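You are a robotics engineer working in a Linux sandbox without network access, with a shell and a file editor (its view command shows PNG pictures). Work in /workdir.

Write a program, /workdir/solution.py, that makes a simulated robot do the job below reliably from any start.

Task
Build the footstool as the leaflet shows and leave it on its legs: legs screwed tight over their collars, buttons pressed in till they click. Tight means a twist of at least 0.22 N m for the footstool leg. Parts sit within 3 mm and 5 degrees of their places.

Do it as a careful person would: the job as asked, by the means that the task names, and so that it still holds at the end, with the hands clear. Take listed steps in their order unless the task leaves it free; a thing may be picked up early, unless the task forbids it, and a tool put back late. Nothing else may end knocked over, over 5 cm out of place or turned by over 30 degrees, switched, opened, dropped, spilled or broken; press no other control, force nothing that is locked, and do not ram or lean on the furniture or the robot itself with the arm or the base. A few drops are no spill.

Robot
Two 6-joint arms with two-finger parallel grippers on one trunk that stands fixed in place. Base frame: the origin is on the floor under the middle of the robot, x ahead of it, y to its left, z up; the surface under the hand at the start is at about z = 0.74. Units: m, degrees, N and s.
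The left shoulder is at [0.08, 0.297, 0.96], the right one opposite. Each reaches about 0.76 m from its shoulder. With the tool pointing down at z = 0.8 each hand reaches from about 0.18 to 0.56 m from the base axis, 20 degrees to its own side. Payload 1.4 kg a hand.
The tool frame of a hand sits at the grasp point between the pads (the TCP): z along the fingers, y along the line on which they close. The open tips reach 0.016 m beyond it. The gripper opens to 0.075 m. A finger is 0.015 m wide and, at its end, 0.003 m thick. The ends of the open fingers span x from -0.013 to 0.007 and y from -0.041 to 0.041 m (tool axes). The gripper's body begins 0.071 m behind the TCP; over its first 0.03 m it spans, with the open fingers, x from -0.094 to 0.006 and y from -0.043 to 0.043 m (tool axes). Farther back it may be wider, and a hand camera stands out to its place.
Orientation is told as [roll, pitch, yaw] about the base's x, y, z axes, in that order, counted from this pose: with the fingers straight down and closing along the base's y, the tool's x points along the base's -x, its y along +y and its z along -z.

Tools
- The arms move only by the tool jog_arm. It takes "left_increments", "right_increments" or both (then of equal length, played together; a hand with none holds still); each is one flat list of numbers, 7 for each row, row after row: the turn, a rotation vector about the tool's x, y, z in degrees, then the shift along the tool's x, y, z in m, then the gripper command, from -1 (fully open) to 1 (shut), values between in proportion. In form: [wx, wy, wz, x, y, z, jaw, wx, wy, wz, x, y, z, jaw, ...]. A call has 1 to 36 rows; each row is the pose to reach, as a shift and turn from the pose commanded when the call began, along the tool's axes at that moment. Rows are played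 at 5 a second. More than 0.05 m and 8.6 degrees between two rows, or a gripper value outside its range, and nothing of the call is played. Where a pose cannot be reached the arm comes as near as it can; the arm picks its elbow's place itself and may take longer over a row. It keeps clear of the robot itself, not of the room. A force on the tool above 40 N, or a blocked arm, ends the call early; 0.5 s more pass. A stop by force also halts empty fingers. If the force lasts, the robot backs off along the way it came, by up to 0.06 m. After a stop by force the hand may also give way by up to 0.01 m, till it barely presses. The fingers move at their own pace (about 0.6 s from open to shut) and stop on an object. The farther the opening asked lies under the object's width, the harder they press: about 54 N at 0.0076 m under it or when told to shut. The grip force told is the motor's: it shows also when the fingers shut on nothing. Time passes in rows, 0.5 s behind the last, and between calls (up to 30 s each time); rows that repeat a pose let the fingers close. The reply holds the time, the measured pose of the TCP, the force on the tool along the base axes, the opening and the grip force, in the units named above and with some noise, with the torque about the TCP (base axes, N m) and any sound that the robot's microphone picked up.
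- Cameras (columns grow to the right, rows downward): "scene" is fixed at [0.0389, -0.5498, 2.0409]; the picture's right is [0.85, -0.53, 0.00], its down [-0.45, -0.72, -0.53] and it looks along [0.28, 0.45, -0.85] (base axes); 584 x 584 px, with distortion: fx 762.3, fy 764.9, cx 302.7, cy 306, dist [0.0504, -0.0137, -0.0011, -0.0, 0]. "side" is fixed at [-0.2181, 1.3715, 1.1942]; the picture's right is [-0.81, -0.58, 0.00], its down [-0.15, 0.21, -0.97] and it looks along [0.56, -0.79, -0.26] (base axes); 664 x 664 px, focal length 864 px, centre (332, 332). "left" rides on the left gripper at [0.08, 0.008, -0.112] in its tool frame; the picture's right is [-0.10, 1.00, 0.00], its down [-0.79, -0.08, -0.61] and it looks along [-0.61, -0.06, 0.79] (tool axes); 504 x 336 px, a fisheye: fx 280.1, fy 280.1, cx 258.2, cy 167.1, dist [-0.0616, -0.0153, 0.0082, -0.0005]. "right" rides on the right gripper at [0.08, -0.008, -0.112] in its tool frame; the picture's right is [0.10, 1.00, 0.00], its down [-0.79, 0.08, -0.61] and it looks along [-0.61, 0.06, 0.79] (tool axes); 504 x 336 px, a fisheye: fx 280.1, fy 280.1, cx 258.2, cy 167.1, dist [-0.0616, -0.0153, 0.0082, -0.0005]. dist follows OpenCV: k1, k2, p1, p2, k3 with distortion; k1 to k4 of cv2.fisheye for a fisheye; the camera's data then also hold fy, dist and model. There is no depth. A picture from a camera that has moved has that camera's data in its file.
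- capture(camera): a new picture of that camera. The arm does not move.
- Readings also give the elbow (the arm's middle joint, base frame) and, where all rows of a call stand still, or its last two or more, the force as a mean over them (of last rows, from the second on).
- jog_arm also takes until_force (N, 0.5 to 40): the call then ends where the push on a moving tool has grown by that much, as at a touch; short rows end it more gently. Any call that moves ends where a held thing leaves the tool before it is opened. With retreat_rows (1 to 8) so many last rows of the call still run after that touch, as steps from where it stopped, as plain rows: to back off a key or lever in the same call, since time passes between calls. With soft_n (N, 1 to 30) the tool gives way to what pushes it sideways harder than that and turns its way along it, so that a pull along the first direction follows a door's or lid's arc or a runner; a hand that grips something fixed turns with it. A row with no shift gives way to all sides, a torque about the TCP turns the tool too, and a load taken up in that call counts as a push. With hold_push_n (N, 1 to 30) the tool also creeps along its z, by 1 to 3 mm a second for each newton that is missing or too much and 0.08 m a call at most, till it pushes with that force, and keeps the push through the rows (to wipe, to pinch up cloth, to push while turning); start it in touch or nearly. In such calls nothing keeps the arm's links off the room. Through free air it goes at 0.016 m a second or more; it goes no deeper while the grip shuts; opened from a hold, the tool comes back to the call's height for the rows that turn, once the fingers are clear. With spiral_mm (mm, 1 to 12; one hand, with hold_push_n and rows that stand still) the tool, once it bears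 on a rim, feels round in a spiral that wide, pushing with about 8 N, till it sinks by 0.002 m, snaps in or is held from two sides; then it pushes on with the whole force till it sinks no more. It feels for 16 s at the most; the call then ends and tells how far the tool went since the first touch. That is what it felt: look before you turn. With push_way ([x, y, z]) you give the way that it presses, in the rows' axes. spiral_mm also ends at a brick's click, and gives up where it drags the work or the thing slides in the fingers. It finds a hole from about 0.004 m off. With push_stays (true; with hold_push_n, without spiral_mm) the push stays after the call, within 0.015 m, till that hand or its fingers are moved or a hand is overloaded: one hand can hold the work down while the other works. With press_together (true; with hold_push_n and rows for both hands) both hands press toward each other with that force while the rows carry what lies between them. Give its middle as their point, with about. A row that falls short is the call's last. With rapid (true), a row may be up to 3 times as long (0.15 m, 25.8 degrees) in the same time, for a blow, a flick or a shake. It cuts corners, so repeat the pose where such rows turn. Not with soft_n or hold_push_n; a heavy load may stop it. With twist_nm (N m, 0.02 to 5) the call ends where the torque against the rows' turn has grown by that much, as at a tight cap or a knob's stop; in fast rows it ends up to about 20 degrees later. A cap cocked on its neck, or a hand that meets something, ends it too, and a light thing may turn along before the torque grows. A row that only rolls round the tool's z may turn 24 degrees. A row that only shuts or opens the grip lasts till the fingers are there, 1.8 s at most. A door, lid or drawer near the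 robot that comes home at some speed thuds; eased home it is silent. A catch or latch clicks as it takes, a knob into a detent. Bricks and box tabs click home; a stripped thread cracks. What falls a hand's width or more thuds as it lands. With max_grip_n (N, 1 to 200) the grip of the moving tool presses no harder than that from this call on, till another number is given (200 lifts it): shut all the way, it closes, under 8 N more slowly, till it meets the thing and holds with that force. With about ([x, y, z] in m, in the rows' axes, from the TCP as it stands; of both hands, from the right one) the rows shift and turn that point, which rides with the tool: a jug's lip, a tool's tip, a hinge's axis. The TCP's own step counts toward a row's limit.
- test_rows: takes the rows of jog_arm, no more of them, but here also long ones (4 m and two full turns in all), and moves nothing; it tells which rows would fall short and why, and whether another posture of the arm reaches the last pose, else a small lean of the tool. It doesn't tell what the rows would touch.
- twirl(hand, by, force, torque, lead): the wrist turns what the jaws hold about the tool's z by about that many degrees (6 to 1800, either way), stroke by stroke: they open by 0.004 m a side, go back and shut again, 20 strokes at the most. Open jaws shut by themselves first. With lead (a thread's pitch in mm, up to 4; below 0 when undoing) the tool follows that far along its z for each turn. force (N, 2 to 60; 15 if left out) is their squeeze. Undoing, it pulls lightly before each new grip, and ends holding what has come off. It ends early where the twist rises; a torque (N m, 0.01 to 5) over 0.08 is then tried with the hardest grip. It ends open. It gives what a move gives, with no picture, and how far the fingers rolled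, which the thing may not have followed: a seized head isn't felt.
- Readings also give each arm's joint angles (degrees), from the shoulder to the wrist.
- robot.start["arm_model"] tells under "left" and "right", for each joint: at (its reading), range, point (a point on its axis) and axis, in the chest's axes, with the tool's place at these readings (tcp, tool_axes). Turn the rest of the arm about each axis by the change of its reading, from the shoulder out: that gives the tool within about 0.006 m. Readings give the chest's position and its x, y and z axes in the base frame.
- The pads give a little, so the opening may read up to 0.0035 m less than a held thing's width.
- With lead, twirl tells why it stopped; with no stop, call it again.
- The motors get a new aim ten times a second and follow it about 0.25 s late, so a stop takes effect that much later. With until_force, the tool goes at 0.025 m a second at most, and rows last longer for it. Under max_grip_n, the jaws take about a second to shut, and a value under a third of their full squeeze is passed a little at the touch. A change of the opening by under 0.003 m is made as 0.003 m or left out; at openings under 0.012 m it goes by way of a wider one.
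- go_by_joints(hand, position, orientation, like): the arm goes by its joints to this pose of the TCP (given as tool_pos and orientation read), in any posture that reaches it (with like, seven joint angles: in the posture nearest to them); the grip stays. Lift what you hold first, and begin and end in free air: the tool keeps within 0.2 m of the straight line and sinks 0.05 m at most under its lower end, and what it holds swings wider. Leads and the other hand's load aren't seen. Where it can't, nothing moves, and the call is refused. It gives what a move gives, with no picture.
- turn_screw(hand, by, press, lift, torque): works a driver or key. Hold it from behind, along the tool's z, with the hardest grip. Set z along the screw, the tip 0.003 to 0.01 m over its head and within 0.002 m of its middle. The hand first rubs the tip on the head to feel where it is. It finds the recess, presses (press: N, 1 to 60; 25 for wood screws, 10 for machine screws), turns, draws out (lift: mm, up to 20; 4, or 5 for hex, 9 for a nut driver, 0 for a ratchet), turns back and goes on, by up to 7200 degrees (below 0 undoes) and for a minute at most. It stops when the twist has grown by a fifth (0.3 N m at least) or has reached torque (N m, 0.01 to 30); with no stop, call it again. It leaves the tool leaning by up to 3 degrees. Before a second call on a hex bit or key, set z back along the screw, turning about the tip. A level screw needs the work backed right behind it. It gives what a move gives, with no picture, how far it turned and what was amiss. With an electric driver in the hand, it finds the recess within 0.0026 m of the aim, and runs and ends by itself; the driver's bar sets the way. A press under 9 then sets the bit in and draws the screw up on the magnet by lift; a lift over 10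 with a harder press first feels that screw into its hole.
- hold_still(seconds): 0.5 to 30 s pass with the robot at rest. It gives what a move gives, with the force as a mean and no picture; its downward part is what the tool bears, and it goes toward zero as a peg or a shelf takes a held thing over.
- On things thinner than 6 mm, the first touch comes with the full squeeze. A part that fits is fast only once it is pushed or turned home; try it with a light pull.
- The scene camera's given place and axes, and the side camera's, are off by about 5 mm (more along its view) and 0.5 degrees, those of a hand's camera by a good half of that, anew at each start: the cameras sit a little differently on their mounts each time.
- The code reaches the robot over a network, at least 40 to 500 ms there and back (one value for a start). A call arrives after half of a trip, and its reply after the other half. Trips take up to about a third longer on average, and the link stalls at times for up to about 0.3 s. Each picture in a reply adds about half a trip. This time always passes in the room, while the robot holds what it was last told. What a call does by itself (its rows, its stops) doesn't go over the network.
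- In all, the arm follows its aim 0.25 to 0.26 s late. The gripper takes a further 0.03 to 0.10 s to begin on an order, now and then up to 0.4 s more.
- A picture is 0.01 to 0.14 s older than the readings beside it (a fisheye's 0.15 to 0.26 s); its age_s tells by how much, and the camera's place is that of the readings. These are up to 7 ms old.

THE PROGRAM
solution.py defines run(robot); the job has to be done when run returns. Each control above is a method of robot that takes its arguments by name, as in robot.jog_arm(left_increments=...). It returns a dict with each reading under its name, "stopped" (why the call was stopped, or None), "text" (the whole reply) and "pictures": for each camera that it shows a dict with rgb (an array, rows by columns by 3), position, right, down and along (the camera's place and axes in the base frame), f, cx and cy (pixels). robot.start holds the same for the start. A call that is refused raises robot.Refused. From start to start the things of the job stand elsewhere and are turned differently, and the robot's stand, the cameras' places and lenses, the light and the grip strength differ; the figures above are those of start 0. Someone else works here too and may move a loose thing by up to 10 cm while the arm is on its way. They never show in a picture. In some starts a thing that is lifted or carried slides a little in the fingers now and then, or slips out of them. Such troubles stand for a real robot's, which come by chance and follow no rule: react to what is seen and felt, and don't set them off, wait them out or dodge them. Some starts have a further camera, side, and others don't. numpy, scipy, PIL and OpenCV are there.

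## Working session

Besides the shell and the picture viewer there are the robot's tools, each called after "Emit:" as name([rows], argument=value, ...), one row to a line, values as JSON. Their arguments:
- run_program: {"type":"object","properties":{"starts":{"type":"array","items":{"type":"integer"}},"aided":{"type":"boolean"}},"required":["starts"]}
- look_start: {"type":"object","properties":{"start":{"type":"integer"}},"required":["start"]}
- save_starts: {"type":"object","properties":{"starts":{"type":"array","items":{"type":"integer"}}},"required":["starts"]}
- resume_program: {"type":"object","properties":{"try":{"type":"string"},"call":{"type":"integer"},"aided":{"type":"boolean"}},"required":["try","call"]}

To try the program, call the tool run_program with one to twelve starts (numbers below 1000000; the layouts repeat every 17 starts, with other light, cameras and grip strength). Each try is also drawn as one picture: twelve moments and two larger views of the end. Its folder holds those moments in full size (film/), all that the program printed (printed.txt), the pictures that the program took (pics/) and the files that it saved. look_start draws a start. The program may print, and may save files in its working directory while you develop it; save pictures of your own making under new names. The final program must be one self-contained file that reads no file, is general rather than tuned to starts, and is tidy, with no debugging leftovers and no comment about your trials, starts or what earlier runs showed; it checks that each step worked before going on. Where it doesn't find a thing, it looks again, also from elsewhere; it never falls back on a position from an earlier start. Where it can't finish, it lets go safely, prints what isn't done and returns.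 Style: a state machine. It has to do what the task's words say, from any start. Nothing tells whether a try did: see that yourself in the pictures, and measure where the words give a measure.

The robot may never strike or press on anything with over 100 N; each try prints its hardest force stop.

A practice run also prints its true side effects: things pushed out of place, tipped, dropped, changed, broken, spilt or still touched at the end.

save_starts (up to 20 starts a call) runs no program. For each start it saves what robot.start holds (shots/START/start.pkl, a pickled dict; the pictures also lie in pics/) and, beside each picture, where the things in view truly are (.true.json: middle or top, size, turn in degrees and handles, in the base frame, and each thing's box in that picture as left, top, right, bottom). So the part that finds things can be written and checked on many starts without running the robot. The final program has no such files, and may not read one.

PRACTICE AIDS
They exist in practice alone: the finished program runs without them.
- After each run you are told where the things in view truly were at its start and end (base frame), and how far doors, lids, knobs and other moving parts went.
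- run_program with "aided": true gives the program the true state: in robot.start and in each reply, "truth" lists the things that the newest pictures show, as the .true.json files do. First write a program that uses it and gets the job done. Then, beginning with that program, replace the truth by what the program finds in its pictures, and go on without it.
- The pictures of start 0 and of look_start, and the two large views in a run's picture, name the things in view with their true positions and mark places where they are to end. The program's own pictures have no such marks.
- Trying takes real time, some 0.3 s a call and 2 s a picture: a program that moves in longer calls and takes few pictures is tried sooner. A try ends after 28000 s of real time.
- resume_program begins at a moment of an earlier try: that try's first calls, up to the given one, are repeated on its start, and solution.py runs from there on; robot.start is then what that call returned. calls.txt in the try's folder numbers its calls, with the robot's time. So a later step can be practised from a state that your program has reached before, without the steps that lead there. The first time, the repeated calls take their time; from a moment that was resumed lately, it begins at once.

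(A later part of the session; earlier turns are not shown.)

```bash
cd /workdir/dev; cat src/00_head.py src/05_parts.py
```

```text
"""Builds the buttoned footstool: collars, legs, turn over, slats, pad, buttons.

Poses are 4 x 4 matrices in the base frame. A hand's frame sits at the grasp point
and equals the base's axes when the fingers point down: x away from its camera,
y along the line on which the fingers close, z toward the wrist.
"""
import os
from contextlib import suppress
from itertools import islice
from typing import NamedTuple

os.environ.setdefault("OMP_NUM_THREADS", "1")
os.environ.setdefault("OPENBLAS_NUM_THREADS", "1")

import cv2
import numpy as np
from scipy.sparse.csgraph import dijkstra
from scipy.spatial.distance import cdist
from scipy.spatial.transform import Rotation

cv2.setNumThreads(1)

DEG = np.pi / 180
MM = 1e-3
TABLE = 0.74
OPEN = 0.075
X, Y, Z = np.eye(3)


class Trouble(Exception):
    """A step did not work out; the job looks again and goes on from what it sees."""


# ---------------------------------------------------------------- geometry

def turn(axis, angle):
    """Rotation matrices about the x, y or z axis (0, 1, 2) for one angle or many."""
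    c, s = np.cos(angle), np.sin(angle)
    i, j = (axis + 1) % 3, (axis + 2) % 3
    R = np.zeros(np.shape(angle) + (3, 3))
    R[..., axis, axis] = 1
    R[..., i, i] = R[..., j, j] = c
    R[..., j, i], R[..., i, j] = s, -s
    return R


def rx(angle):
    return turn(0, angle)


def ry(angle):
    return turn(1, angle)


def rz(angle):
    return turn(2, angle)


def rot(vector):
    return cv2.Rodrigues(np.array(vector, float))[0]


def rotvec(R):
    return Rotation.from_matrix(R).as_rotvec()


def norm(v):
    return np.sqrt(np.sum(np.square(v), -1))


def unit(v):
    return v / (norm(v)[..., None] + 1e-12)


def cross(a, b):
    a, b = np.asarray(a), np.asarray(b)
    return a[..., [1, 2, 0]] * b[..., [2, 0, 1]] - a[..., [2, 0, 1]] * b[..., [1, 2, 0]]


def wrap(angle, period=2 * np.pi):
    return (angle + period / 2) % period - period / 2


def pose(p=(0, 0, 0), R=np.eye(3)):
    T = np.zeros(np.broadcast_shapes(np.shape(p)[:-1], np.shape(R)[:-2]) + (4, 4))
    T[..., :3, :3], T[..., :3, 3], T[..., 3, 3] = R, p, 1
    return T


def inv(T):
    return np.linalg.inv(T)


def carry(T, points):
    """Points of a frame, seen from outside it."""
    return np.asarray(points, float) @ T[:3, :3].T + T[:3, 3]


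def shifted(T, by):
    return pose(T[..., :3, 3] + by, T[..., :3, :3])


def moved(T, twist):
    """The pose shifted by twist[:3] and turned about its own origin by twist[3:]."""
    return pose(T[:3, 3] + twist[:3], rot(twist[3:]) @ T[:3, :3])


def gap(A, B):
    """The twist that takes pose A to pose B."""
    return np.r_[B[:3, 3] - A[:3, 3], rotvec(B[:3, :3] @ A[:3, :3].T)]


def lever(arm):
    """Matrix that refers a twist to a point that lies this far from its own."""
    A = np.eye(6)
    A[:3, 3:] = cross(np.eye(3), arm).T
    return A


def heading(T):
    return np.arctan2(T[1, 0], T[0, 0])


def lean(T):
    return np.arccos(np.clip(T[..., 2, 2], -1, 1))


# ---------------------------------------------------------------- the arms as drawn

SIDE = {"left": 1.0, "right": -1.0}
ROOT = {name: np.array([0.06, 0.3 * sign, 0.96]) for name, sign in SIDE.items()}
LINKS = np.array([[0.02, 0, 0], [0, 0, 0.264], [0.245, 0, 0.06], [0, 0, -0.074],
                  [0, 0, 0], [-0.044, 0, -0.1663]])
JOINT_AXES = (2, 1, 1, 1, 0, 2)
JOINT_LOW = np.array([-140, -80, -66, -172, -83, -113]) * DEG
JOINT_HIGH = np.array([140, 113, 78, -5, 83, 113]) * DEG
TOOL_AXES = np.array([-1.0, 1.0, -1.0])


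def chain(side, q):
    """Hand pose, and each joint's place, axis and link rotation, for one posture or many."""
    q = np.asarray(q, float)
    p = np.broadcast_to(ROOT[side], q.shape[:-1] + (3,))
    R = np.eye(3)
    places, axes, links = [], [], []
    for j, axis in enumerate(JOINT_AXES):
        R = R @ turn(axis, q[..., j])
        places.append(p)
        axes.append(R[..., axis])
        links.append(R)
        p = p + R @ LINKS[j]
    return pose(p, R), np.stack(places, -2), np.stack(axes, -2), np.stack(links, -3)


def forward(side, q):
    return chain(side, q)[0]


def jacobian(side, q, point=None):
    T, places, axes, _ = chain(side, q)
    point = T[:3, 3] if point is None else point
    return np.vstack([cross(axes, point - places).T, axes.T])


def inverse(side, T):
    """Elbow-up joint angles for one hand pose or many; NaN where it is too far."""
    R = T[..., :3, :3]
    w = T[..., :3, 3] - R @ LINKS[5] - ROOT[side]
    swing = np.arctan2(w[..., 1], w[..., 0])
    M = rz(-swing) @ R
    pitch = np.arctan2(M[..., 0, 2], M[..., 2, 2])
    out = np.hypot(w[..., 0], w[..., 1]) - LINKS[0, 0] - LINKS[3, 2] * np.sin(pitch)
    up = w[..., 2] - LINKS[3, 2] * np.cos(pitch)
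    upper, fore = norm(LINKS[1]), norm(LINKS[2])
    k = (out ** 2 + up ** 2 - upper ** 2 - fore ** 2) / (2 * upper * fore)
    bend = np.arccos(np.where(np.abs(k) <= 1, k, np.nan))
    shoulder = np.arctan2(out, up) - np.arctan2(fore * np.sin(bend), upper + fore * k)
    elbow = bend - np.arctan2(LINKS[2, 0], LINKS[2, 2])
    return np.stack([swing, shoulder, elbow, pitch - shoulder - elbow,
                     np.arcsin(np.clip(-M[..., 1, 2], -1, 1)),
                     np.arctan2(M[..., 1, 0], M[..., 1, 1])], -1)


def joint_room(q):
    """How far a posture keeps from the nearest joint limit; below zero if out of reach."""
    # Near its straight end the elbow turns far for a little more reach.
    return np.nan_to_num(np.minimum((q - JOINT_LOW) * [1, 1, 0.4, 1, 1, 1], JOINT_HIGH - q).min(-1), nan=-1.0)


def weight_torques(side, q):
    """Roughly what the arm's own weight puts on each joint, in N m."""
    T, p, axes, _ = chain(side, q)
    torque = np.zeros(6)
    for mass, centre, joints in ((1.5, (p[1] + p[2]) / 2, 2), (1.0, (p[2] + p[3]) / 2, 3),
                                 (0.45, (p[3] + p[4]) / 2, 4), (0.4, p[4], 5),
                                 (0.7, p[4] - 0.07 * T[:3, 2], 6)):
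        moment = cross(centre - p[:joints], -9.81 * mass * Z)
        torque[:joints] += np.sum(moment * axes[:joints], 1)
    return torque


# ---------------------------------------------------------------- the arms as they are

class Errors:
    """How an arm and its camera differ from their readings: values found from pictures."""

    ZERO, FLEX, PLAY, HANG = slice(0, 6), slice(6, 12), slice(12, 18), slice(18, 24)
    STRAY, STAND, MOUNT = slice(24, 30), slice(30, 36), slice(36, 42)
    SIZE = 42
    USUAL = np.r_[np.zeros(6), 0, 0.05, 0, 0.5, 0.78, 0, -0.12, -0.06, -0.04, -0.03, -0.05, -0.09,
                  0, 0, 0, 0.12, 0.27, 0, np.zeros(6), 0, 0, 0, 0, -0.8, 0, np.zeros(6)] * DEG
    SPREAD = np.r_[np.r_[0.5, 0.6, 1.1, 3.2, 2.2, 2.5, 0.001, 0.05, 0.1, 0.25, 0.2, 0.001, [0.05] * 6,
                         0.001, 0.04, 0.001, 0.1, 0.12, 0.001,
                         0.06, 0.06, 0.06, 0.1, 0.12, 0.15] * DEG,
                   [30 * MM] * 3, np.r_[0.25, 0.45, 0.1] * DEG,
                   [2.5 * MM] * 3, [0.3 * DEG] * 3]

    def __init__(self, side, mount):
        self.side = side
        self.drawn_mount = mount
        self.values, self.spread = self.USUAL.copy(), self.SPREAD.copy()
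        self.last_seen = np.zeros(6)

    def correct(self, step):
        self.values = self.values + step

    def joint_effects(self, q, slack, load):
        torque = weight_torques(self.side, q) + load
        return np.hstack([np.eye(6), np.diag(torque), np.diag(slack),
                          np.diag(np.tanh(torque / 0.15)), np.eye(6)])

    def stand(self):
        root = pose(ROOT[self.side])
        return moved(root, self.values[self.STAND]) @ inv(root)

    def mount(self):
        return moved(self.drawn_mount, self.values[self.MOUNT])

    def joints(self, q, slack, load=0.0):
        return q + self.joint_effects(q, slack, load) @ self.values[:30]

    def readings(self, posture, slack, load):
        q = posture - self.values[self.ZERO]
        return q + posture - self.joints(q, slack, load)

    def hand(self, q, slack, load=0.0):
        return self.stand() @ forward(self.side, self.joints(q, slack, load))

    def camera(self, q, slack, load=0.0):
        """The camera's pose, and the twist that each value gives it."""
        hand = self.hand(q, slack, load)
        camera = hand @ self.mount()
        eye = camera[:3, 3]
        effects = np.hstack([jacobian(self.side, self.joints(q, slack, load), eye)
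                             @ self.joint_effects(q, slack, load),
                             lever(eye - ROOT[self.side]), np.kron(np.eye(2), hand[:3, :3])])
        return camera, effects

    def hand_effects(self, point, *posture):
        """The twist about a point that each value gives the hand."""
        camera, effects = self.camera(*posture)
        effects[:, self.MOUNT] = 0
        return lever(point - camera[:3, 3]) @ effects


# ---------------------------------------------------------------- the parts

class Solid:
    """A convex body, given by its faces and a ball that holds it."""

    def __init__(self, corners, normals):
        self.corners = np.asarray(corners, float)
        self.normals = unit(np.asarray(normals, float))
        self.levels = (self.corners @ self.normals.T).max(0)
        self.middle = self.corners.mean(0)
        self.radius = norm(self.corners - self.middle).max()

    def distance(self, P):
        return (P @ self.normals.T - self.levels).max(-1)

    def hides(self, eye, P, margin):
        """Whether the lines from the eye to the points pass through the body."""
        start = self.normals @ eye - self.levels - margin
        slope = (P - eye) @ self.normals.T
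        at = -start / np.where(np.abs(slope) < 1e-9, 1e-9, slope)
        enter = np.where(slope <= -1e-9, at, 0).max(-1)
        leave = np.where(slope > -1e-9, at, 1).min(-1)
        return np.maximum(enter, 0) < np.minimum(leave, 1 - (2 * MM + 3 * max(margin, 0)) / norm(P - eye))


def ring(count):
    angle = (np.arange(count) + 0.5) * 2 * np.pi / count
    return np.stack([np.cos(angle), np.sin(angle), np.zeros(count)], 1)


def grid(xs, ys, zs):
    return np.stack(np.meshgrid(xs, ys, zs, indexing="ij"), -1).reshape(-1, 3).astype(float)


def block(xs, ys, zs):
    ways = grid([-1, 0, 1], [-1, 0, 1], [-1, 0, 1])
    return Solid(grid(xs, ys, zs), ways[norm(ways) > 0])


def cone(low, high, r_low, r_high, at=(0, 0, 0)):
    round_ = ring(20)
    return Solid(np.vstack([round_ * r_low + low * Z, round_ * r_high + high * Z]) + at,
                 np.vstack([round_ + Z * (r_low - r_high) / (high - low), Z, -Z]))


def edge(points, face, other_face, rounding=0.0):
    """Points of an edge, a row each: place, the normals of the two faces, radius of rounding."""
    points = np.asarray(points, float)
    return np.hstack([points, np.broadcast_to(face, points.shape),
                      np.broadcast_to(other_face, points.shape), np.full((len(points), 1), rounding)])


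def straight(a, b, face, other_face, rounding=0.0, step=0.007):
    count = max(2, int(norm(np.subtract(b, a)) / step))
    return edge(np.linspace(a, b, 2 * count + 1)[1::2], face, other_face, rounding)


def rim(radius, z, face, count=40, rounding=0.0):
    return edge(ring(count) * radius + z * Z, face, ring(count), rounding)


def block_edges(xs, ys, zs, rounding=0.0, step=0.007):
    ends = np.array([xs, ys, zs]) + [rounding, -rounding]
    rows = []
    for i, j, k in ((0, 1, 2), (1, 2, 0), (2, 0, 1)):
        for m, n in np.ndindex(2, 2):
            line = np.zeros((2, 3))
            line[:, i], line[:, j], line[:, k] = ends[i], ends[j, m], ends[k, n]
            rows.append(straight(*line, np.eye(3)[j] * (2 * m - 1), np.eye(3)[k] * (2 * n - 1),
                                 rounding, step))
    return np.vstack(rows)


class Shape:
    """What a kind of part looks like and what room it takes."""

    def __init__(self, name, colour, solids, edges, holes=(), taper=None, blurred=None):
        self.name, self.colour, self.solids, self.edges = name, colour, solids, np.vstack(edges)
        self.holes = np.array(holes, float).reshape(-1, 3)
        self.taper, self.blurred = taper, blurred
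        self.corners = np.vstack([solid.corners for solid in solids])
        self.radius = norm(self.corners).max()
        self.foot = self.corners[:, 2].min() * Z
        self.skin = self.skin_points()

    def skin_points(self):
        """A few points along the edges and sides, to stand for the part while it is carried."""
        P, a, b, rounding = np.split(self.edges, [3, 6, 9], 1)
        P = P + (a + b) * rounding
        if self.taper:
            low, high, r_low, r_high = self.taper
            return np.vstack(np.linspace(ring(8) * r_low + low * Z, ring(8) * r_high + high * Z, 6))
        return P[::3]

    def distance(self, P):
        return np.min([solid.distance(P) for solid in self.solids], 0)

    def outline(self, eye):
        """The edge points that face an eye, the way across each edge, and which lie on the contour."""
        # Where a disc's side is only a few pixels wide, the disc looks thinner than it is.
        thin = self.blurred and norm(eye[:2]) / norm(eye) ** 2 < 3.0
        P, a, b, rounding = np.split(np.vstack(self.blurred) if thin else self.edges, [3, 6, 9], 1)
        sight = unit(eye - P)
        front_a, front_b = np.sum(a * sight, 1), np.sum(b * sight, 1)
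        contour = (front_a > 0) != (front_b > 0)
        crease = (np.minimum(front_a, front_b) > 0.2) & (rounding[:, 0] < 1.5 * MM)
        out = unit(cross(cross(a, b), sight))
        out *= np.sign(np.sum(out * (a + b), 1))[:, None]
        shown = contour | crease
        P = P + np.where(contour[:, None], out, unit(a + b)) * rounding
        P, out, contour = P[shown], out[shown], contour[shown]
        if self.taper:
            low, high, r_low, r_high = self.taper
            slope = (r_high - r_low) / (high - low)
            k = (r_low + slope * (eye[2] - low)) / (norm(eye[:2]) + 1e-9)
            if abs(k) < 0.9:
                z = np.linspace(low, high, 41)[1::2, None]
                for angle in np.arctan2(eye[1], eye[0]) + np.arccos(k) * np.array([1, -1]):
                    way = rz(angle)[:, 0]
                    P = np.vstack([P, way * (r_low + slope * (z - low)) + z * Z])
                    out = np.vstack([out, np.tile(unit(way - slope * Z), (len(z), 1))])
                    contour = np.r_[contour, np.ones(len(z), bool)]
        return P, out, contour


class Assembly(Shape):
    """A shape with others fixed to it, each at its pose."""

    def __init__(self, name, main, pieces):
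        self.pieces = [(main, np.eye(4))] + pieces
        solids = [Solid(carry(T, solid.corners), solid.normals @ T[:3, :3].T)
                  for shape, T in self.pieces for solid in shape.solids if solid.radius > 0.02]
        super().__init__(name, main.colour, solids, [main.edges], main.holes)

    def skin_points(self):
        return np.vstack([carry(T, shape.skin) for shape, T in self.pieces])[::2]

    def outline(self, eye):
        rows = []
        for shape, T in self.pieces:
            P, out, contour = shape.outline(carry(inv(T), eye))
            rows.append((carry(T, P), out @ T[:3, :3].T, contour))
        return [np.concatenate(column) for column in zip(*rows)]


def both(half):
    return [-half, half]


# The frame's own z points up when the stool stands on its legs.
FRAME_HALF = 0.0125
BOLT_LENGTH = 0.02
BOLTS = grid(both(0.118), both(0.078), [-FRAME_HALF])
PAD_HALF, DOWEL_LENGTH = 0.0225, 0.01
DOWELS = np.array([[0.12, 0, 0], [-0.12, 0, 0], [0, 0.08, 0], [0, -0.08, 0]])
NOTCH_X, NOTCH_HALF, NOTCH_END, NOTCH_FLOOR = 0.05, 0.0205, 0.0805, 0.0005


def frame_shape():
    thick, bevel = both(FRAME_HALF), 0.8 * MM
    x, y, z = 0.1 + bevel, 0.06 + bevel, FRAME_HALF - bevel
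    solids = [block([s * 0.1, s * 0.14], both(0.1), thick) for s in (1, -1)]
    solids += [block(both(0.14), [s * 0.06, s * 0.1], thick) for s in (1, -1)]
    edges = [block_edges(both(0.14), both(0.1), thick, bevel, 0.005)]
    inner, outer = NOTCH_X - NOTCH_HALF, NOTCH_X + NOTCH_HALF
    for s in (1, -1):
        edges.append(straight([-0.1, s * y, -z], [0.1, s * y, -z], -Z, -s * Y, bevel))
        for up in (1, -1):
            edges.append(straight([s * x, -0.06, up * z], [s * x, 0.06, up * z], up * Z, -s * X, bevel))
        for a, b in ((-0.1, -outer), (-inner, inner), (outer, 0.1)):
            edges.append(straight([a, s * y, z], [b, s * y, z], Z, -s * Y, bevel))
    solids += [cone(-BOLT_LENGTH, 0, 0.004, 0.004, bolt) for bolt in BOLTS]
    return Shape("frame", "wood", solids, edges)


def pad_shape():
    """The cover bulges over the level of the holes; its top edges and its corners are well rounded."""
    x, y = both(0.1497), both(0.1101)
    top, bottom, corners = (block_edges(x, y, [-0.0221, 0.0266], rounding * MM, 0.005) for rounding in (11.3, 1.6, 12.9))
    bottom = bottom[np.min(np.abs(bottom[:, :2]) - [x[1], y[1]], 1) < -0.012]
    edges = [rows[rows[:, 5] + rows[:, 8] == facing] for rows, facing in ((top, 1), (bottom, -1), (corners, 0))]
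    solids = [block(x, y, both(PAD_HALF))] + [cone(-PAD_HALF - DOWEL_LENGTH, 0, 0.004, 0.004, at) for at in DOWELS]
    return Shape("pad", "yellow", solids, edges + [edges[2] - np.pad(0.012 * Z, (0, 7))],
                 grid(np.linspace(-0.0952, 0.0952, 4), both(0.04), [PAD_HALF]))


def slab(name, colour, x, y, z, rounding):
    return Shape(name, colour, [block(both(x), both(y), both(z))], [block_edges(both(x), both(y), both(z), rounding)])


FRAME = frame_shape()
SLAT = slab("slat", "wood", 0.02, 0.08, 0.0055, 1.2 * MM)
PAD = pad_shape()
RACK = slab("button rack", "walnut", 0.0512, 0.0997, 0.009, 1.2 * MM)
COLLAR = Shape("collar", "brass", [cone(-0.004, 0.004, 0.021, 0.021)],
               [rim(0.0211, 0.004, Z), rim(0.0211, -0.004, -Z)],
               blurred=[rim(0.0211, 0.004, Z), rim(0.0211, 0.004, -Z)])
LEG = Shape("leg", "wood", [cone(-0.065, 0.065, 0.02, 0.0125)],
            [rim(0.0168, -0.062, -Z, 28, 0.003), rim(0.0095, 0.0623, Z, 28, 0.003)],
            taper=(-0.065, 0.065, 0.02, 0.0125))
BUTTON = Shape("button", "yellow", [cone(-0.004, 0.004, 0.013, 0.013), cone(-0.018, 0, 0.003, 0.003)],
               [rim(0.0122, 0.0027, Z, 40, 0.00075), rim(0.012, -0.0027, -Z, 40, 0.00075)],
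               blurred=[rim(0.0111, 0.0, Z, 40, 0.002), rim(0.0109, -0.002, -Z, 40, 0.002)])
SEATS = {COLLAR: pose(BOLTS - 0.004 * Z, rx(np.pi)),
         LEG: pose(BOLTS - 0.073 * Z, rx(np.pi)),
         SLAT: pose(grid(both(NOTCH_X), [0], [NOTCH_FLOOR + 0.0055])),
         PAD: pose([(FRAME_HALF + PAD_HALF) * Z]),
         BUTTON: pose(PAD.holes + 0.006 * Z)}
STOOL = Assembly("stool", FRAME, [(LEG, seat) for seat in SEATS[LEG]])
FOOTSTOOL = Assembly("footstool", PAD, [(shape, inv(SEATS[PAD][0]) @ T) for shape, T in STOOL.pieces])


class Part:
    """A thing on the table. Its pose is its own, or counted from the part or hand that bears it."""

    def __init__(self, shape, T):
        self.shape, self.local, self.bearer = shape, T, None
        self.misses = self.mishaps = self.presses = 0
        self.fast, self.turned = False, 0.0

    def base(self):
        return np.eye(4) if self.bearer is None else self.bearer.pose

    @property
    def pose(self):
        return self.base() @ self.local

    @property
    def place(self):
        return self.pose[:3, 3]

    def correct(self, step):
        if step.any():
            self.local = moved(self.local, step)

    def __repr__(self):
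        return f"{self.shape.name} at {np.round(self.place, 3).tolist()}"


# ---------------------------------------------------------------- the gripper as its camera sees it

# In mm, for the left hand fully open; the right hand is its mirror image.
FINGER_LINES = (
    (-1, [[-7.5, -37.5, -13.1], [-1.3, -37.5, -16.5], [8.5, -37.5, -10.8], [19, -37.5, 2.7],
          [27.4, -37.5, 14.8], [46, -37.5, 43.8]]),
    (-1, [[-7, -39.7, -14.1], [-7, -44.5, 12.2], [-7, -62.2, 56.4], [-7, -62.1, 61.8], [42.9, -61.1, 63]]),
    (1, [[-8.2, 37.5, -11.2], [-0.4, 37.5, -14.7], [10, 37.5, -9], [25.8, 37.5, 9], [36.1, 37.5, 33.8]]),
    (1, [[-7, 40, -13.1], [-7, 45, 12.8], [-7, 60.2, 50.6], [-7, 60.4, 71.1], [47.5, 65.6, 67]]),
    (1, [[-7, 24.7, 64.2], [-7, 5.7, 64.3], [-7, 3, 65.3]]),
    (0, [[-0.2, -37, 71.1], [-0.8, -21.1, 71.1], [0.7, 1.4, 71.1]]))
GRIPPER_PATCHES = (
    (-1, FINGER_LINES[0][1] + [[60, -37.5, 66]] + FINGER_LINES[1][1][::-1]),
    (-1, [[-13.8, -37.5, 66.9], [-7.5, -37.5, -13.1]] + FINGER_LINES[1][1]),
    (1, FINGER_LINES[2][1] + [[60, 37.5, 66]] + FINGER_LINES[3][1][::-1]),
    (1, [[-16.9, 37.5, 71.2], [-8.2, 37.5, -11.2]] + FINGER_LINES[3][1]),
    (1, [[-7, 2.5, 64], [-7, 60, 64], [20, 60, 80], [20, 2.5, 80]]),
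    (0, [[-1, -40, 71], [-1, 50, 71], [20, 72, 100], [20, 72, 130], [20, -60, 130], [20, -60, 100]]))


def on_gripper(side, opening, finger, corners, step, closed=False):
    """Points along a line on the gripper, in the hand's frame."""
    corners = np.array(corners + corners[:1] * closed) * MM
    points = np.vstack([np.linspace(a, b, int(norm(b - a) / step) + 1, endpoint=False)
                        for a, b in zip(corners, corners[1:])] + [corners[-1]])
    return (points + Y * finger * (opening - OPEN) / 2) * [1, SIDE[side], 1]
```

```bash
cd /workdir/dev; cat src/30_world.py
```

```text
# ---------------------------------------------------------------- what is known of the table

# The kinds of things, in the order in which a picture is searched for them, and how many there are at first.
KIT = {FRAME: 1, STOOL: 0, FOOTSTOOL: 0, RACK: 1, SLAT: 2, PAD: 1, LEG: 4, BUTTON: 8, COLLAR: 4}
RESTING = np.r_[4 * MM, 4 * MM, 0.25 * MM, 0.12 * DEG, 0.12 * DEG, 3 * DEG]
SEATED = np.r_[[0.6 * MM] * 3, [0.6 * DEG] * 3]
END_FOR_END = rz(np.array([0, np.pi]))


class World:
    """The parts, where they are believed to be, and how sure that is."""

    def __init__(self, arms):
        self.arms, self.parts, self.belief = arms, [], Belief()
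        self.table, self.kit, self.stranded = None, dict(KIT), []
        self.fixtures = [(PLATFORM, np.eye(4))]

    def enter(self, errors):
        """Start an arm's estimate: amid its room, the fingertips lie near where they are read."""
        self.belief.forget(errors, errors.spread)
        middle = np.array([0.42, 0.26 * SIDE[errors.side], 0.88])
        posture = inverse(errors.side, pose(middle)), np.zeros(6)
        H = self.belief.effects([(errors, errors.hand_effects(middle, *posture)[:3])])
        self.belief.update(H / (2 * MM), (middle - errors.hand(*posture)[:3, 3]) / (2 * MM))

    def add(self, shape, T, spread=RESTING):
        """Enter a part. If it is one that was lost from sight, what it bore comes back with it."""
        part = Part(shape, T)
        self.parts.append(part)
        self.belief.forget(part, spread)
        for rider in [rider for rider in self.stranded if rider.bearer.shape is shape]:
            part.local = T @ pose(R=END_FOR_END[int(T[:3, 0] @ rider.bearer.pose[:3, 0] < 0)])
            rider.bearer = part
            self.stranded.remove(rider)
            self.parts.append(rider)
            self.belief.forget(rider, SEATED)
        return part

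    def remove(self, gone):
        self.parts = [part for part in self.parts if part not in gone]
        self.belief.drop(gone)

    def lose(self, part):
        part.local, part.bearer = part.pose, None
        self.stranded += self.family(part)
        self.remove([part] + self.family(part))

    def unite(self, part, shape):
        """From now on a part and all that it is joined to count as one, of this shape."""
        pieces = [part.bearer or part] + self.family(part.bearer or part)
        for piece in pieces:
            self.kit[piece.shape] -= 1
        self.put(part, None, part.pose, SEATED)
        self.remove(set(pieces) - {part})
        part.shape = shape
        self.kit[shape] += 1

    def doubt(self, part, spread):
        """The part may have shifted and turned by this much: along the base's axes, or a hand's and about its nip."""
        held = part.bearer in self.arms
        A = lever(part.local[:3, 3] - NIP) if held else np.kron(np.eye(2), part.base()[:3, :3].T)
        self.belief.blur(part, A @ np.diag(spread ** 2) @ A.T)

    def of(self, shape):
        return [part for part in self.parts if part.shape is shape]

    def missing(self, shape):
        return self.kit[shape] - sum(part.shape is shape for part in self.parts + self.stranded)

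    def fitted(self, shape):
        return [part for part in self.of(shape) if isinstance(part.bearer, Part)]

    def open_seats(self, shape):
        return [seat for seat in SEATS[shape]
                if all(norm(part.local[:3, 3] - seat[:3, 3]) > 0.02 for part in self.fitted(shape))]

    def bodies(self, *but):
        return [(part.shape, part.pose) for part in self.parts if part not in but]

    def family(self, item):
        """The parts that a hand or a part bears, and those that they bear."""
        borne = [part for part in self.parts if part.bearer is item]
        return borne + [more for part in borne for more in self.family(part)]

    def put(self, part, bearer, T, spread):
        """From now on the part is at this pose, give or take, and goes along with its bearer."""
        part.bearer = bearer
        part.local = inv(part.base()) @ T
        self.belief.forget(part, np.zeros(6))
        self.doubt(part, spread)

    def effects(self, item, point):
        """How the values of the belief move a part or a hand, as a twist about a point."""
        if item is None:
            return []
        if isinstance(item, Arm):
            return [(item.errors, item.errors.hand_effects(point, item.q, item.slack, item.load_torques()))]
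        own = lever(point - item.place) @ np.kron(np.eye(2), item.base()[:3, :3])
        return [(item, own)] + self.effects(item.bearer, point)

    def seen_from(self, view, part):
        own = (view.arm.errors, -lever(part.place - view.pose[:3, 3]) @ view.effects)
        return self.belief.effects([own] + self.effects(part, part.place))

    def observe(self, view):
        """Correct the belief by a picture, and note in the view which parts it shows and which it should."""
        self.belief.enter_posture(view)
        view.traces = {}  # DEV
        for part in sorted(self.parts, key=lambda part: (part.bearer in self.arms, list(KIT).index(part.shape))):
            self.match(view, part)

    def find_again(self, view, part, guesses, spread, least=0.7):
        """Look for a part at each of these poses, give or take. Tells whether it is at one of them."""
        others, best = self.bodies(part, *self.family(part)) + self.fixtures, None
        for T in guesses:
            trace = Trace(view, part.shape, T, others)
            if trace.share > 0.3 and trace.fit(np.diag(spread ** 2)) and trace.match > (best.match if best else least):
                best = trace
        if best:
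            self.put(part, part.bearer, moved(best.start, best.twist), spread)
        return bool(best) and self.match(view, part)

    def covers_hole(self, view, button):
        """Whether the picture shows that the hole under a button is covered."""
        pad = button.bearer
        off, covered = eyelet(view, pad.pose, np.r_[button.local[:2, 3], PAD_HALF]) if pad in view.seen else (None, False)
        if covered:
            button.misses, view.seen[button] = 0, 1.0
        elif off is not None:
            button.misses += 1
            view.missed.add(button)
        return covered

    def find_seated(self, view):
        """Enter missing buttons where the picture shows holes covered that were thought empty."""
        for stool in view.seen.keys() & self.of(FOOTSTOOL):
            for seat in self.open_seats(BUTTON):
                if self.missing(BUTTON) and eyelet(view, stool.pose, np.r_[seat[:2, 3], PAD_HALF])[1]:
                    self.put(self.add(BUTTON, seat), stool, stool.pose @ seat, SEATED)

    def match(self, view, part):
        """Correct the belief by one part's outline, if the picture shows it about where it is expected."""
        view.locate()
        distance = norm(part.place - view.pose[:3, 3]) - part.shape.radius
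        if distance > 0.55:
            return False
        if part.shape is BUTTON and isinstance(part.bearer, Part):
            return self.covers_hole(view, part)
        large = part.shape.radius > 0.1
        trace = Trace(view, part.shape, part.pose, self.bodies(part) + self.fixtures)
        if trace.contour.sum() < 8 or trace.share < 0.3 and not large:
            return False
        H = self.seen_from(view, part)
        spread = H @ self.belief.P @ H.T
        view.traces[part] = trace  # DEV
        trace.ok = False  # DEV
        if trace.fit(2 * spread):
            S = trace.rows @ spread @ trace.rows.T + np.eye(6)
            trace.surprise = trace.misfit @ np.linalg.solve(S, trace.misfit)
            if trace.surprise < 60:
                self.belief.update(trace.rows @ H, trace.misfit)
                view.locate()
                part.misses = 0
                view.seen[part] = trace.match
                view.missed.discard(part)
                trace.ok = True  # DEV
                return True
        view.missed.add(part)
        part.misses += bool(trace.share > (0.3 if large else 0.7) and distance < 0.36 and trace.bare > 0.4)
        return False
```

```bash
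cd /workdir/dev; cat src/10_view.py | sed -n 1,155p; cat src/40_arm.py
```

```text
# ---------------------------------------------------------------- pictures

class View:
    """A picture of a hand's fisheye camera, with the posture in which it was taken."""

    def __init__(self, picture, arm):
        self.rgb = np.asarray(picture["rgb"])[..., :3].astype(np.uint8)
        self.focal = np.array([picture["f"], picture.get("fy", picture["f"])], float)
        self.centre = np.array([picture["cx"], picture["cy"]], float)
        self.bulge = np.r_[np.array(picture["dist"], float)[3::-1], 1.0]
        self.arm, self.seen, self.missed = arm, {}, set()
        self.posture = (arm.q.copy(), arm.slack.copy(), arm.load_torques())
        self.opening = arm.opening
        self.smooth = cv2.GaussianBlur(np.float32(self.rgb), (0, 0), 0.7)
        self.locate()
        self.mask_gripper(3 if arm.errors.values[Errors.MOUNT].any() else 12)
        level = np.log(self.smooth + 4)
        grey = level[cv2.erode(self.gripper, disc(25)) > 0]
        grey = grey[grey[:, 1] >= np.median(grey[:, 1])]
        arm.greys.append(np.median(grey - grey[:, 1:2], 0))
        self.colours = colour_maps(level, np.median(arm.greys[-12:], 0))

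    def locate(self):
        self.pose, self.effects = self.arm.errors.camera(*self.posture)
        self.palm = carry(self.pose @ inv(self.arm.errors.drawn_mount), 0.07 * Z)  # What is near it lies in shadow.

    def mask_gripper(self, margin):
        mask = np.zeros(self.rgb.shape[:2], np.uint8)
        to_camera = inv(self.arm.errors.mount())
        for finger, corners in GRIPPER_PATCHES:
            points = on_gripper(self.arm.side, self.opening, finger, corners, 0.008, closed=True)
            cv2.fillPoly(mask, [np.round(self.lens(carry(to_camera, points))).astype(np.int32)], 1)
        self.gripper = cv2.dilate(mask, disc(2 * margin + 1))

    def shows(self, colour, pixels):
        return sample(self.colours[colour], pixels) / np.float32(255)

    def free(self, pixels, margin=3):
        """Whether these pixels are in the picture and not behind the gripper."""
        return self.inside(pixels, margin) & (sample(self.gripper, pixels, cv2.INTER_NEAREST) == 0)

    def lens(self, P):
        """Pixels of points given in the camera's frame."""
        r = np.hypot(P[..., 0], P[..., 1]) + 1e-12
        angle = np.minimum(np.arctan2(r, P[..., 2]), 1.5)
        scale = angle * np.polyval(self.bulge, angle ** 2) / r
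        return P[..., :2] * scale[..., None] * self.focal + self.centre

    def project(self, P):
        return self.lens((np.asarray(P) - self.pose[:3, 3]) @ self.pose[:3, :3])

    def slopes(self, P, origin):
        """Pixels of points, and how they move under a twist of the points about an origin."""
        U = self.project(P[:, None] + 1e-6 * np.eye(4, 3, -1))
        G = (U[:, 1:] - U[:, :1]).transpose(0, 2, 1) / 1e-6
        return U[:, 0], np.concatenate([G, cross((P - origin)[:, None], G)], -1)

    def rays(self, pixels):
        d = (np.asarray(pixels, float) - self.centre) / self.focal
        r = norm(d) + 1e-12
        angle = r
        for _ in range(8):
            angle = r / np.polyval(self.bulge, angle ** 2)
        rays = np.concatenate([d * (np.sin(angle) / r)[..., None], np.cos(angle)[..., None]], -1)
        return rays @ self.pose[:3, :3].T

    def on_level(self, pixels, z):
        rays = self.rays(pixels)
        reach = (z - self.pose[2, 3]) / np.minimum(rays[..., 2], -1e-3)
        return self.pose[:3, 3] + rays * reach[..., None]

    def inside(self, pixels, margin=3):
        rows, columns = self.rgb.shape[:2]
        u, v = pixels[..., 0], pixels[..., 1]
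        return ((u > margin) & (u < columns - 1 - margin) & (v > margin) & (v < rows - 1 - margin)
                & (norm((pixels - self.centre) / self.focal) < 0.93 - margin / self.focal[0]))


def sample(image, pixels, method=cv2.INTER_LINEAR):
    shape = pixels.shape[:-1]
    if not pixels.size:
        return np.zeros(shape + image.shape[2:], image.dtype)
    where = pixels.reshape(-1, shape[-1] if shape else 1, 2).astype(np.float32)
    return cv2.remap(image, where, None, method, borderMode=cv2.BORDER_REPLICATE).reshape(shape + image.shape[2:])


def ramp(value, zero, one):
    return np.clip((value - zero) / (one - zero), 0, 1)


def colour_maps(level, grey):
    """How much each pixel looks like each of the parts' materials, from 0 to 255."""
    r, g, b = (level - grey).transpose(2, 0, 1)
    green = 2 * g - r - b
    warm = np.maximum(ramp(r - b, -0.03, 0.2) * ramp(r - g, -0.2, -0.1), ramp(level[..., 0], 5.28, 5.4))
    maps = {"warm": warm,
            "table": (1 - warm) * ramp(b - r, 0.08, 0.2) * ramp(b - g, 0, 0.08),
            "walnut": warm * ramp(green, 0.04, -0.02),
            "wood": warm * ramp(green, -0.06, 0.02) * ramp(green, 0.42, 0.3),
            "brass": warm * ramp(green, 0.15, 0.28) * ramp(green, 0.75, 0.6),
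            "yellow": warm * ramp(green, 0.35, 0.6)}
    return {name: np.uint8(255 * share) for name, share in maps.items()}


def disc(size):
    return cv2.getStructuringElement(cv2.MORPH_ELLIPSE, (size, size))


def patches(mask, least, most):
    """The connected patches of a mask that keep off its rim: window, own mask, area."""
    count, labels, stats, _ = cv2.connectedComponentsWithStats(mask.astype(np.uint8))
    for i in range(1, count):
        x, y, w, h, area = stats[i]
        if (least <= area <= most and x >= 4 and y >= 4
                and x + w <= mask.shape[1] - 4 and y + h <= mask.shape[0] - 4):
            window = np.s_[y - 4:y + h + 4, x - 4:x + w + 4]
            yield window, (labels[window] == i).astype(np.uint8), area


def centroid(window, weights):
    v, u = np.mgrid[window]
    return np.array([np.sum(weights * u), np.sum(weights * v)]) / weights.sum()


def dark_dots(rgb):
    """Middles of small dark spots in warm-coloured surfaces: the holes of the parts."""
    rgb = np.float32(rgb)
    red = cv2.GaussianBlur(rgb[..., 0], (0, 0), 0.5)
    depth = 1 - (red + 4) / (cv2.morphologyEx(red, cv2.MORPH_CLOSE, disc(17)) + 4)
    found = []
    for window, own, area in patches(depth > 0.3, 4, 260):
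        h, w = np.array(own.shape) - 8
        if max(w, h) > 3 * min(w, h) or area < 0.5 * w * h or depth[window][own > 0].max() < 0.42:
            continue
        near = cv2.dilate(own, np.ones((3, 3)))
        ring = cv2.dilate(own, disc(7)) > near
        r, _, b = rgb[window][ring].T
        if np.percentile((r - b) / (r + b + 8), 10) > 0.03 and np.mean(depth[window][ring] > 0.3) < 0.05:
            found.append(centroid(window, np.clip(depth[window] - 0.15, 0, 0.5) * near))
    return np.array(found).reshape(-1, 2)


def yellow_ovals(rgb):
    """Middles of whole yellow ovals: the heads of the buttons."""
    r, g, b = rgb.transpose(2, 0, 1)
    mask = ((g - b - 0.5 * np.abs(r - g)) / (g + 10) > 0.3) & (g > 40)
    found = []
    for window, own, _ in patches(mask, 60, 3000):
        outline = max(cv2.findContours(own, cv2.RETR_EXTERNAL, cv2.CHAIN_APPROX_NONE)[0], key=len)
        width, length = cv2.fitEllipse(outline)[1]
        if abs(cv2.contourArea(outline) / (np.pi * width * length / 4 + 1e-9) - 1) < 0.04:
            found.append(centroid(window, own))
    return np.array(found).reshape(-1, 2)


# ---------------------------------------------------------------- moving an arm

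STIFFNESS = np.array([80.0, 80.0, 80.0, 10.0, 10.0, 10.0])
FRICTION = np.array([0.25, 1.1, 1.0, 0.62, 0.58, 0.64]) * DEG
SAG = np.array([0, 0, -0.2, 0.05, 0, 0.1]) * DEG
NIP = np.array([0, 0, -0.009])


class Arm:
    """One arm. Postures are true joint angles; the aims sent allow for errors, friction and load."""

    def __init__(self, robot, side):
        self.robot, self.side = robot, side
        self.heard = []
        self.read(robot.start)
        self.aim, self.jaw = self.q.copy(), OPEN
        self.in_step = False
        self.slack, self.way = np.zeros(6), np.zeros(6)
        self.sag, self.friction = SAG.copy(), FRICTION.copy()
        self.burden, self.burden_at = np.zeros(3), NIP
        self.held = self.move = self.gripped = None
        self.greys = []
        picture = robot.start["pictures"].get(side) or robot.capture(camera=side)["pictures"][side]
        u, _, vt = np.linalg.svd(np.array([picture["right"], picture["down"], picture["along"]]).T)
        self.errors = Errors(side, inv(forward(side, self.q)) @ pose(picture["position"], u @ vt))

    def read(self, reply):
        side, sign = self.side, SIDE[self.side]
        j = reply[side + "_joint angles"]
        q = np.array([-sign * j[0], j[1], j[3] - 90, j[4] - 90, sign * (j[5] - 90), sign * j[6]]) * DEG
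        told = pose(reply[side + "_tool_pos"],
                    Rotation.from_euler("xyz", reply[side + "_orientation"], degrees=True).as_matrix())
        weights = np.repeat([5.0, 0.75], 3)
        A = jacobian(side, q) * weights[:, None]
        self.q = q + np.linalg.solve(A.T @ A + np.eye(6), A.T @ (gap(forward(side, q), told) * weights))
        self.opening = reply[side + "_grip_width"]
        self.force = np.array(reply[side + "_contact_force"])
        self.torque = np.array(reply[side + "_ft_torque"])
        self.reply = reply
        if reply.get("heard"):
            self.heard.append(str(reply["heard"]))
            print("HEARD", reply["heard"])  # DEV

    def load_torques(self, q=None):
        """What the outer force that the hand is meant to bear puts on the joints."""
        q = self.q if q is None else q
        if not self.burden.any():
            return np.zeros(6)
        q = q + self.errors.values[Errors.ZERO]
        return self.burden @ jacobian(self.side, q, carry(forward(self.side, q), self.burden_at))[:3]

    @property
    def posture(self):
        return self.errors.joints(self.q, self.slack, self.load_torques())

    @property
    def pose(self):
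        return self.hand_at(self.posture)

    def hand_at(self, posture):
        return self.errors.stand() @ forward(self.side, posture)

    def reach(self, T):
        return inverse(self.side, inv(self.errors.stand()) @ T)

    def room(self, posture, weight=np.zeros(3), at=NIP):
        """How far from the joints' limits a posture is, and the aim that would bear a weight in it."""
        q = posture - self.errors.values[Errors.ZERO]
        if norm(weight) < 2:
            return joint_room(q)
        T, places, axes, _ = chain(self.side, posture)
        point = T[..., :3, 3] + (T[..., :3, :3] @ at[..., None])[..., 0]
        torques = np.sum(axes * cross(point[..., None, :] - places, weight), -1)
        give = np.sum(torques ** 2 / STIFFNESS, -1) / norm(weight) - 5 * MM * norm(weight)
        return np.min([joint_room(q), joint_room(q - torques / STIFFNESS) + 2 * DEG,
                       np.interp(np.nan_to_num(give), [0.02, 0.045, 0.06], [90, 10, 1.55]) * DEG], 0)

    def within_limits(self, posture):
        """The posture within the joints' limits that brings the hand nearest to where this one would."""
        low, high = self.errors.values[Errors.ZERO] + [JOINT_LOW + DEG, JOINT_HIGH - DEG]
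        T, q, weights = forward(self.side, posture), np.clip(posture, low, high), np.repeat([1, 0.1], 3)
        for _ in range(4 * (q != posture).any()):
            J = jacobian(self.side, q) * weights[:, None] * ((q > low) & (q < high))
            step = np.linalg.solve(J.T @ J + 1e-3 * np.eye(6), J.T @ (weights * gap(forward(self.side, q), T)))
            q = np.clip(q + step, low, high)
        return q

    def clicked(self):
        """Whether something has been heard to snap in, and not to pop out again."""
        sounds = " ".join(self.heard)
        return max(sounds.rfind("snap"), sounds.rfind("click")) > sounds.rfind("pop")

    def pace(self):
        """A heavy load is moved slowly."""
        return 1 - 0.6 * ramp(norm(self.burden), 1, 6)

    def look(self):
        return View(self.robot.capture(camera=self.side)["pictures"][self.side], self)

    def rows_to(self, aim, back, length):
        """The rows that take the aim on to this one, as counted in a call, none of them too long."""
        step = gap(forward(self.side, self.aim), forward(self.side, aim))
        count = int(max(norm(step[:3]) / 0.047, norm(step[3:]) / (8 * DEG)) / length) + 1
        steps, self.aim = back @ forward(self.side, np.linspace(self.aim, aim, count + 1)[1:]), aim
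        return np.c_[rotvec(steps[:, :3, :3]) * TOOL_AXES / DEG, steps[:, :3, 3] * TOOL_AXES,
                     np.full(count, np.clip(1 - 2 * self.jaw / OPEN, -1, 1))].tolist()

    def eased(self, q, burden):
        """The aim, drawn toward where the arm is: a call that ends too far off its aim counts as blocked."""
        excess = norm((forward(self.side, self.aim) - forward(self.side, q))[:3, 3]) - 5 * MM * norm(burden)
        return q + (self.aim - q) * 0.045 / excess if excess > 0.046 else None

    def send(self, steps, **options):
        """Play steps, each the joints' aim, the readings that it should lead to, the burden and the opening."""
        self.regain_step()
        while steps:
            back, rows = inv(forward(self.side, self.aim)), []
            while steps and len(rows) < 29:
                aim, q, burden, self.jaw = steps.pop(0)
                rows += self.rows_to(np.clip(aim, JOINT_LOW, JOINT_HIGH), back, 3 if options.get("rapid") else 1)
            if self.eased(q, burden) is not None:
                print("  eased")  # DEV
                rows += self.rows_to(np.clip(self.eased(q, burden), JOINT_LOW, JOINT_HIGH), back, 1)
            self.read(self.robot.jog_arm(**{self.side + "_increments": sum(rows, [])}, **options))
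            if self.reply["stopped"] or "out of reach" in self.reply["text"]:
                print("STOP", [l for l in self.reply["text"].split("\n") if not l.startswith(("left_", "right_", "chest"))], self.q / DEG, self.aim / DEG, self.force)  # DEV
                self.lose_step()
                if "torque grew" in str(self.reply["stopped"]):
                    return
                raise Trouble(f"the {self.side} arm was stopped: {self.reply['stopped'] or 'out of reach'}")

    def lose_step(self):
        self.aim, self.in_step = self.q + self.sag, False

    def regain_step(self):
        """After a call that ended at an aim of the robot's own choosing, set a known one."""
        if not self.in_step:
            aim = np.clip(self.q + self.sag, JOINT_LOW + DEG, JOINT_HIGH - DEG)
            T = forward(self.side, aim)
            with suppress(self.robot.Refused):
                self.read(self.robot.go_by_joints(
                    hand=self.side, position=T[:3, 3].tolist(), like=self.reply[self.side + "_joint angles"],
                    orientation=Rotation.from_matrix(T[:3, :3]).as_euler("xyz", degrees=True).tolist()))
                self.aim, self.in_step = aim, True

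    def follow(self, postures, rest=2, jaw=None, burden=None, free=True, **options):
        """Go through postures, a row each. In free air, learn how far each joint trails its aim."""
        if not np.isfinite(postures).all():
            raise Trouble(f"the {self.side} arm cannot reach that far")
        jaws = np.broadcast_to(self.jaw if jaw is None else jaw, len(postures))
        burdens = np.linspace(self.burden, self.burden if burden is None else burden, len(postures) + 1)
        start = last = self.q
        steps, way = [], np.zeros(6)
        idle = self.aim + self.load_torques() / STIFFNESS - self.q - self.sag
        idle = np.clip(idle, -0.8 * self.friction, 0.8 * self.friction)
        for posture, self.burden, jaw in zip(postures, burdens[1:], jaws):
            load = self.load_torques(posture - self.errors.values[Errors.ZERO])
            q = self.errors.readings(posture, self.slack, load)
            moving = np.abs(q - last) > 0.03 * DEG
            way, last = np.where(moving, np.sign(q - last), way), np.where(moving, q, last)
            aim = q + self.sag + np.where(way, way * self.friction, idle) - load / STIFFNESS
            steps.append((aim, q, self.burden, jaw))
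        self.send(steps + steps[-1:] * rest, **options)
        went = self.q - start
        far = np.abs(last - start) > 0.5 * DEG
        self.slack = np.where(far, way, np.clip(self.slack + went / (0.1 * DEG), -1, 1))
        if free and rest:
            short = np.clip(last - self.q, -DEG, DEG) * np.abs(way)
            turned = (way * self.way < 0) & ~far
            share = np.where(turned, 0.4, 0.1)
            self.friction = np.clip(self.friction + share * short * way, 0.4 * FRICTION, 1.6 * FRICTION)
            self.sag = np.clip(self.sag + (0.95 - share) * short, -3 * DEG, 3 * DEG)
        self.way = np.where(way != 0, way, self.way)

    def glide(self, T, step=0.012, partly=False, **options):
        """Go straight to a pose; if it need be reached only partly, as near as the joints allow."""
        start, way = self.pose, gap(self.pose, T)
        count = int(max(norm(way[:3]), 0.2 * norm(way[3:])) / step) + 1
        postures = self.reach(np.array([moved(start, way * (i + 1) / count) for i in range(count)]))
        postures = [self.within_limits(posture) for posture in postures if np.isfinite(posture).all()]
        short = gap(self.hand_at(postures[-1]), T) if postures else way
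        if not postures or max(norm(short[:3]), 0.1 * norm(short[3:])) > (0.03 if partly else 0.004):
            raise Trouble(f"the {self.side} arm cannot reach {np.round(T[:3, 3], 3)}")
        self.follow(postures, **options)

    def miss(self, T, point=NIP):
        return carry(T, point) - carry(self.pose, point)

    def settle(self, T, within=2.5 * MM, point=NIP, **options):
        for _ in range(3):
            if norm(self.miss(T, point)) > within:
                self.glide(T, **options)

    def wrist_turn(self, point, way):
        """The turn of the wrist's joints that shifts a point of the hand this way, seen from above."""
        posture = self.posture
        J = jacobian(self.side, posture, carry(forward(self.side, posture), point))[:2] * [0, 0, 0, 1, 1, 0]
        return way[..., :2] @ np.linalg.solve(J @ J.T + 0.03 ** 2 * np.eye(2), J)

    def nudge(self, point, goal, within=0.5 * MM):
        """Bring a point of the hand over a goal by the wrist alone, whose joints move most finely."""
        for _ in range(5):
            way = goal - carry(self.pose, point)
            print("  nudge", way / MM)  # DEV
            if norm(way[:2]) < within:
                break
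            self.follow([self.posture + self.wrist_turn(point, 0.85 * way)])

    def grip(self, opening, **options):
        """Move the fingers alone."""
        self.jaw = opening
        row = [0.0] * 6 + [float(np.clip(1 - 2 * opening / OPEN, -1, 1))]
        for _ in range(3):
            self.read(self.robot.jog_arm(**{self.side + "_increments": row}, **options))
            if self.reply["stopped"]:
                self.lose_step()
            if opening or self.reply[self.side + "_grip_force"] > 8:
                break

    def swing(self, *postures, pace=1.0, **options):
        """Go by the joints through these postures, starting and ending gently."""
        corners = [self.posture, *postures]
        path = np.vstack([np.linspace(a, b, 12) for a, b in zip(corners, corners[1:])])
        T = forward(self.side, path)
        turns = norm(rotvec(T[1:, :3, :3] @ T[:-1, :3, :3].transpose(0, 2, 1)))
        rows = np.max([norm(np.diff(T[:, :3, 3], axis=0)) / 0.04, turns / (6.8 * DEG),
                       np.abs(np.diff(path, axis=0)).max(1) / (12 * DEG)], 0)
        rows = np.r_[0, np.cumsum(rows / pace + 1e-9)]
        count = int(rows[-1]) + 2
        steps = np.minimum(1, np.minimum(np.arange(count) + 1.2, np.arange(count)[::-1] + 0.8) / 2)
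        at = np.cumsum(steps) / steps.sum() * rows[-1]
        self.follow(np.array([np.interp(at, rows, joint) for joint in path.T]).T, **options)
```

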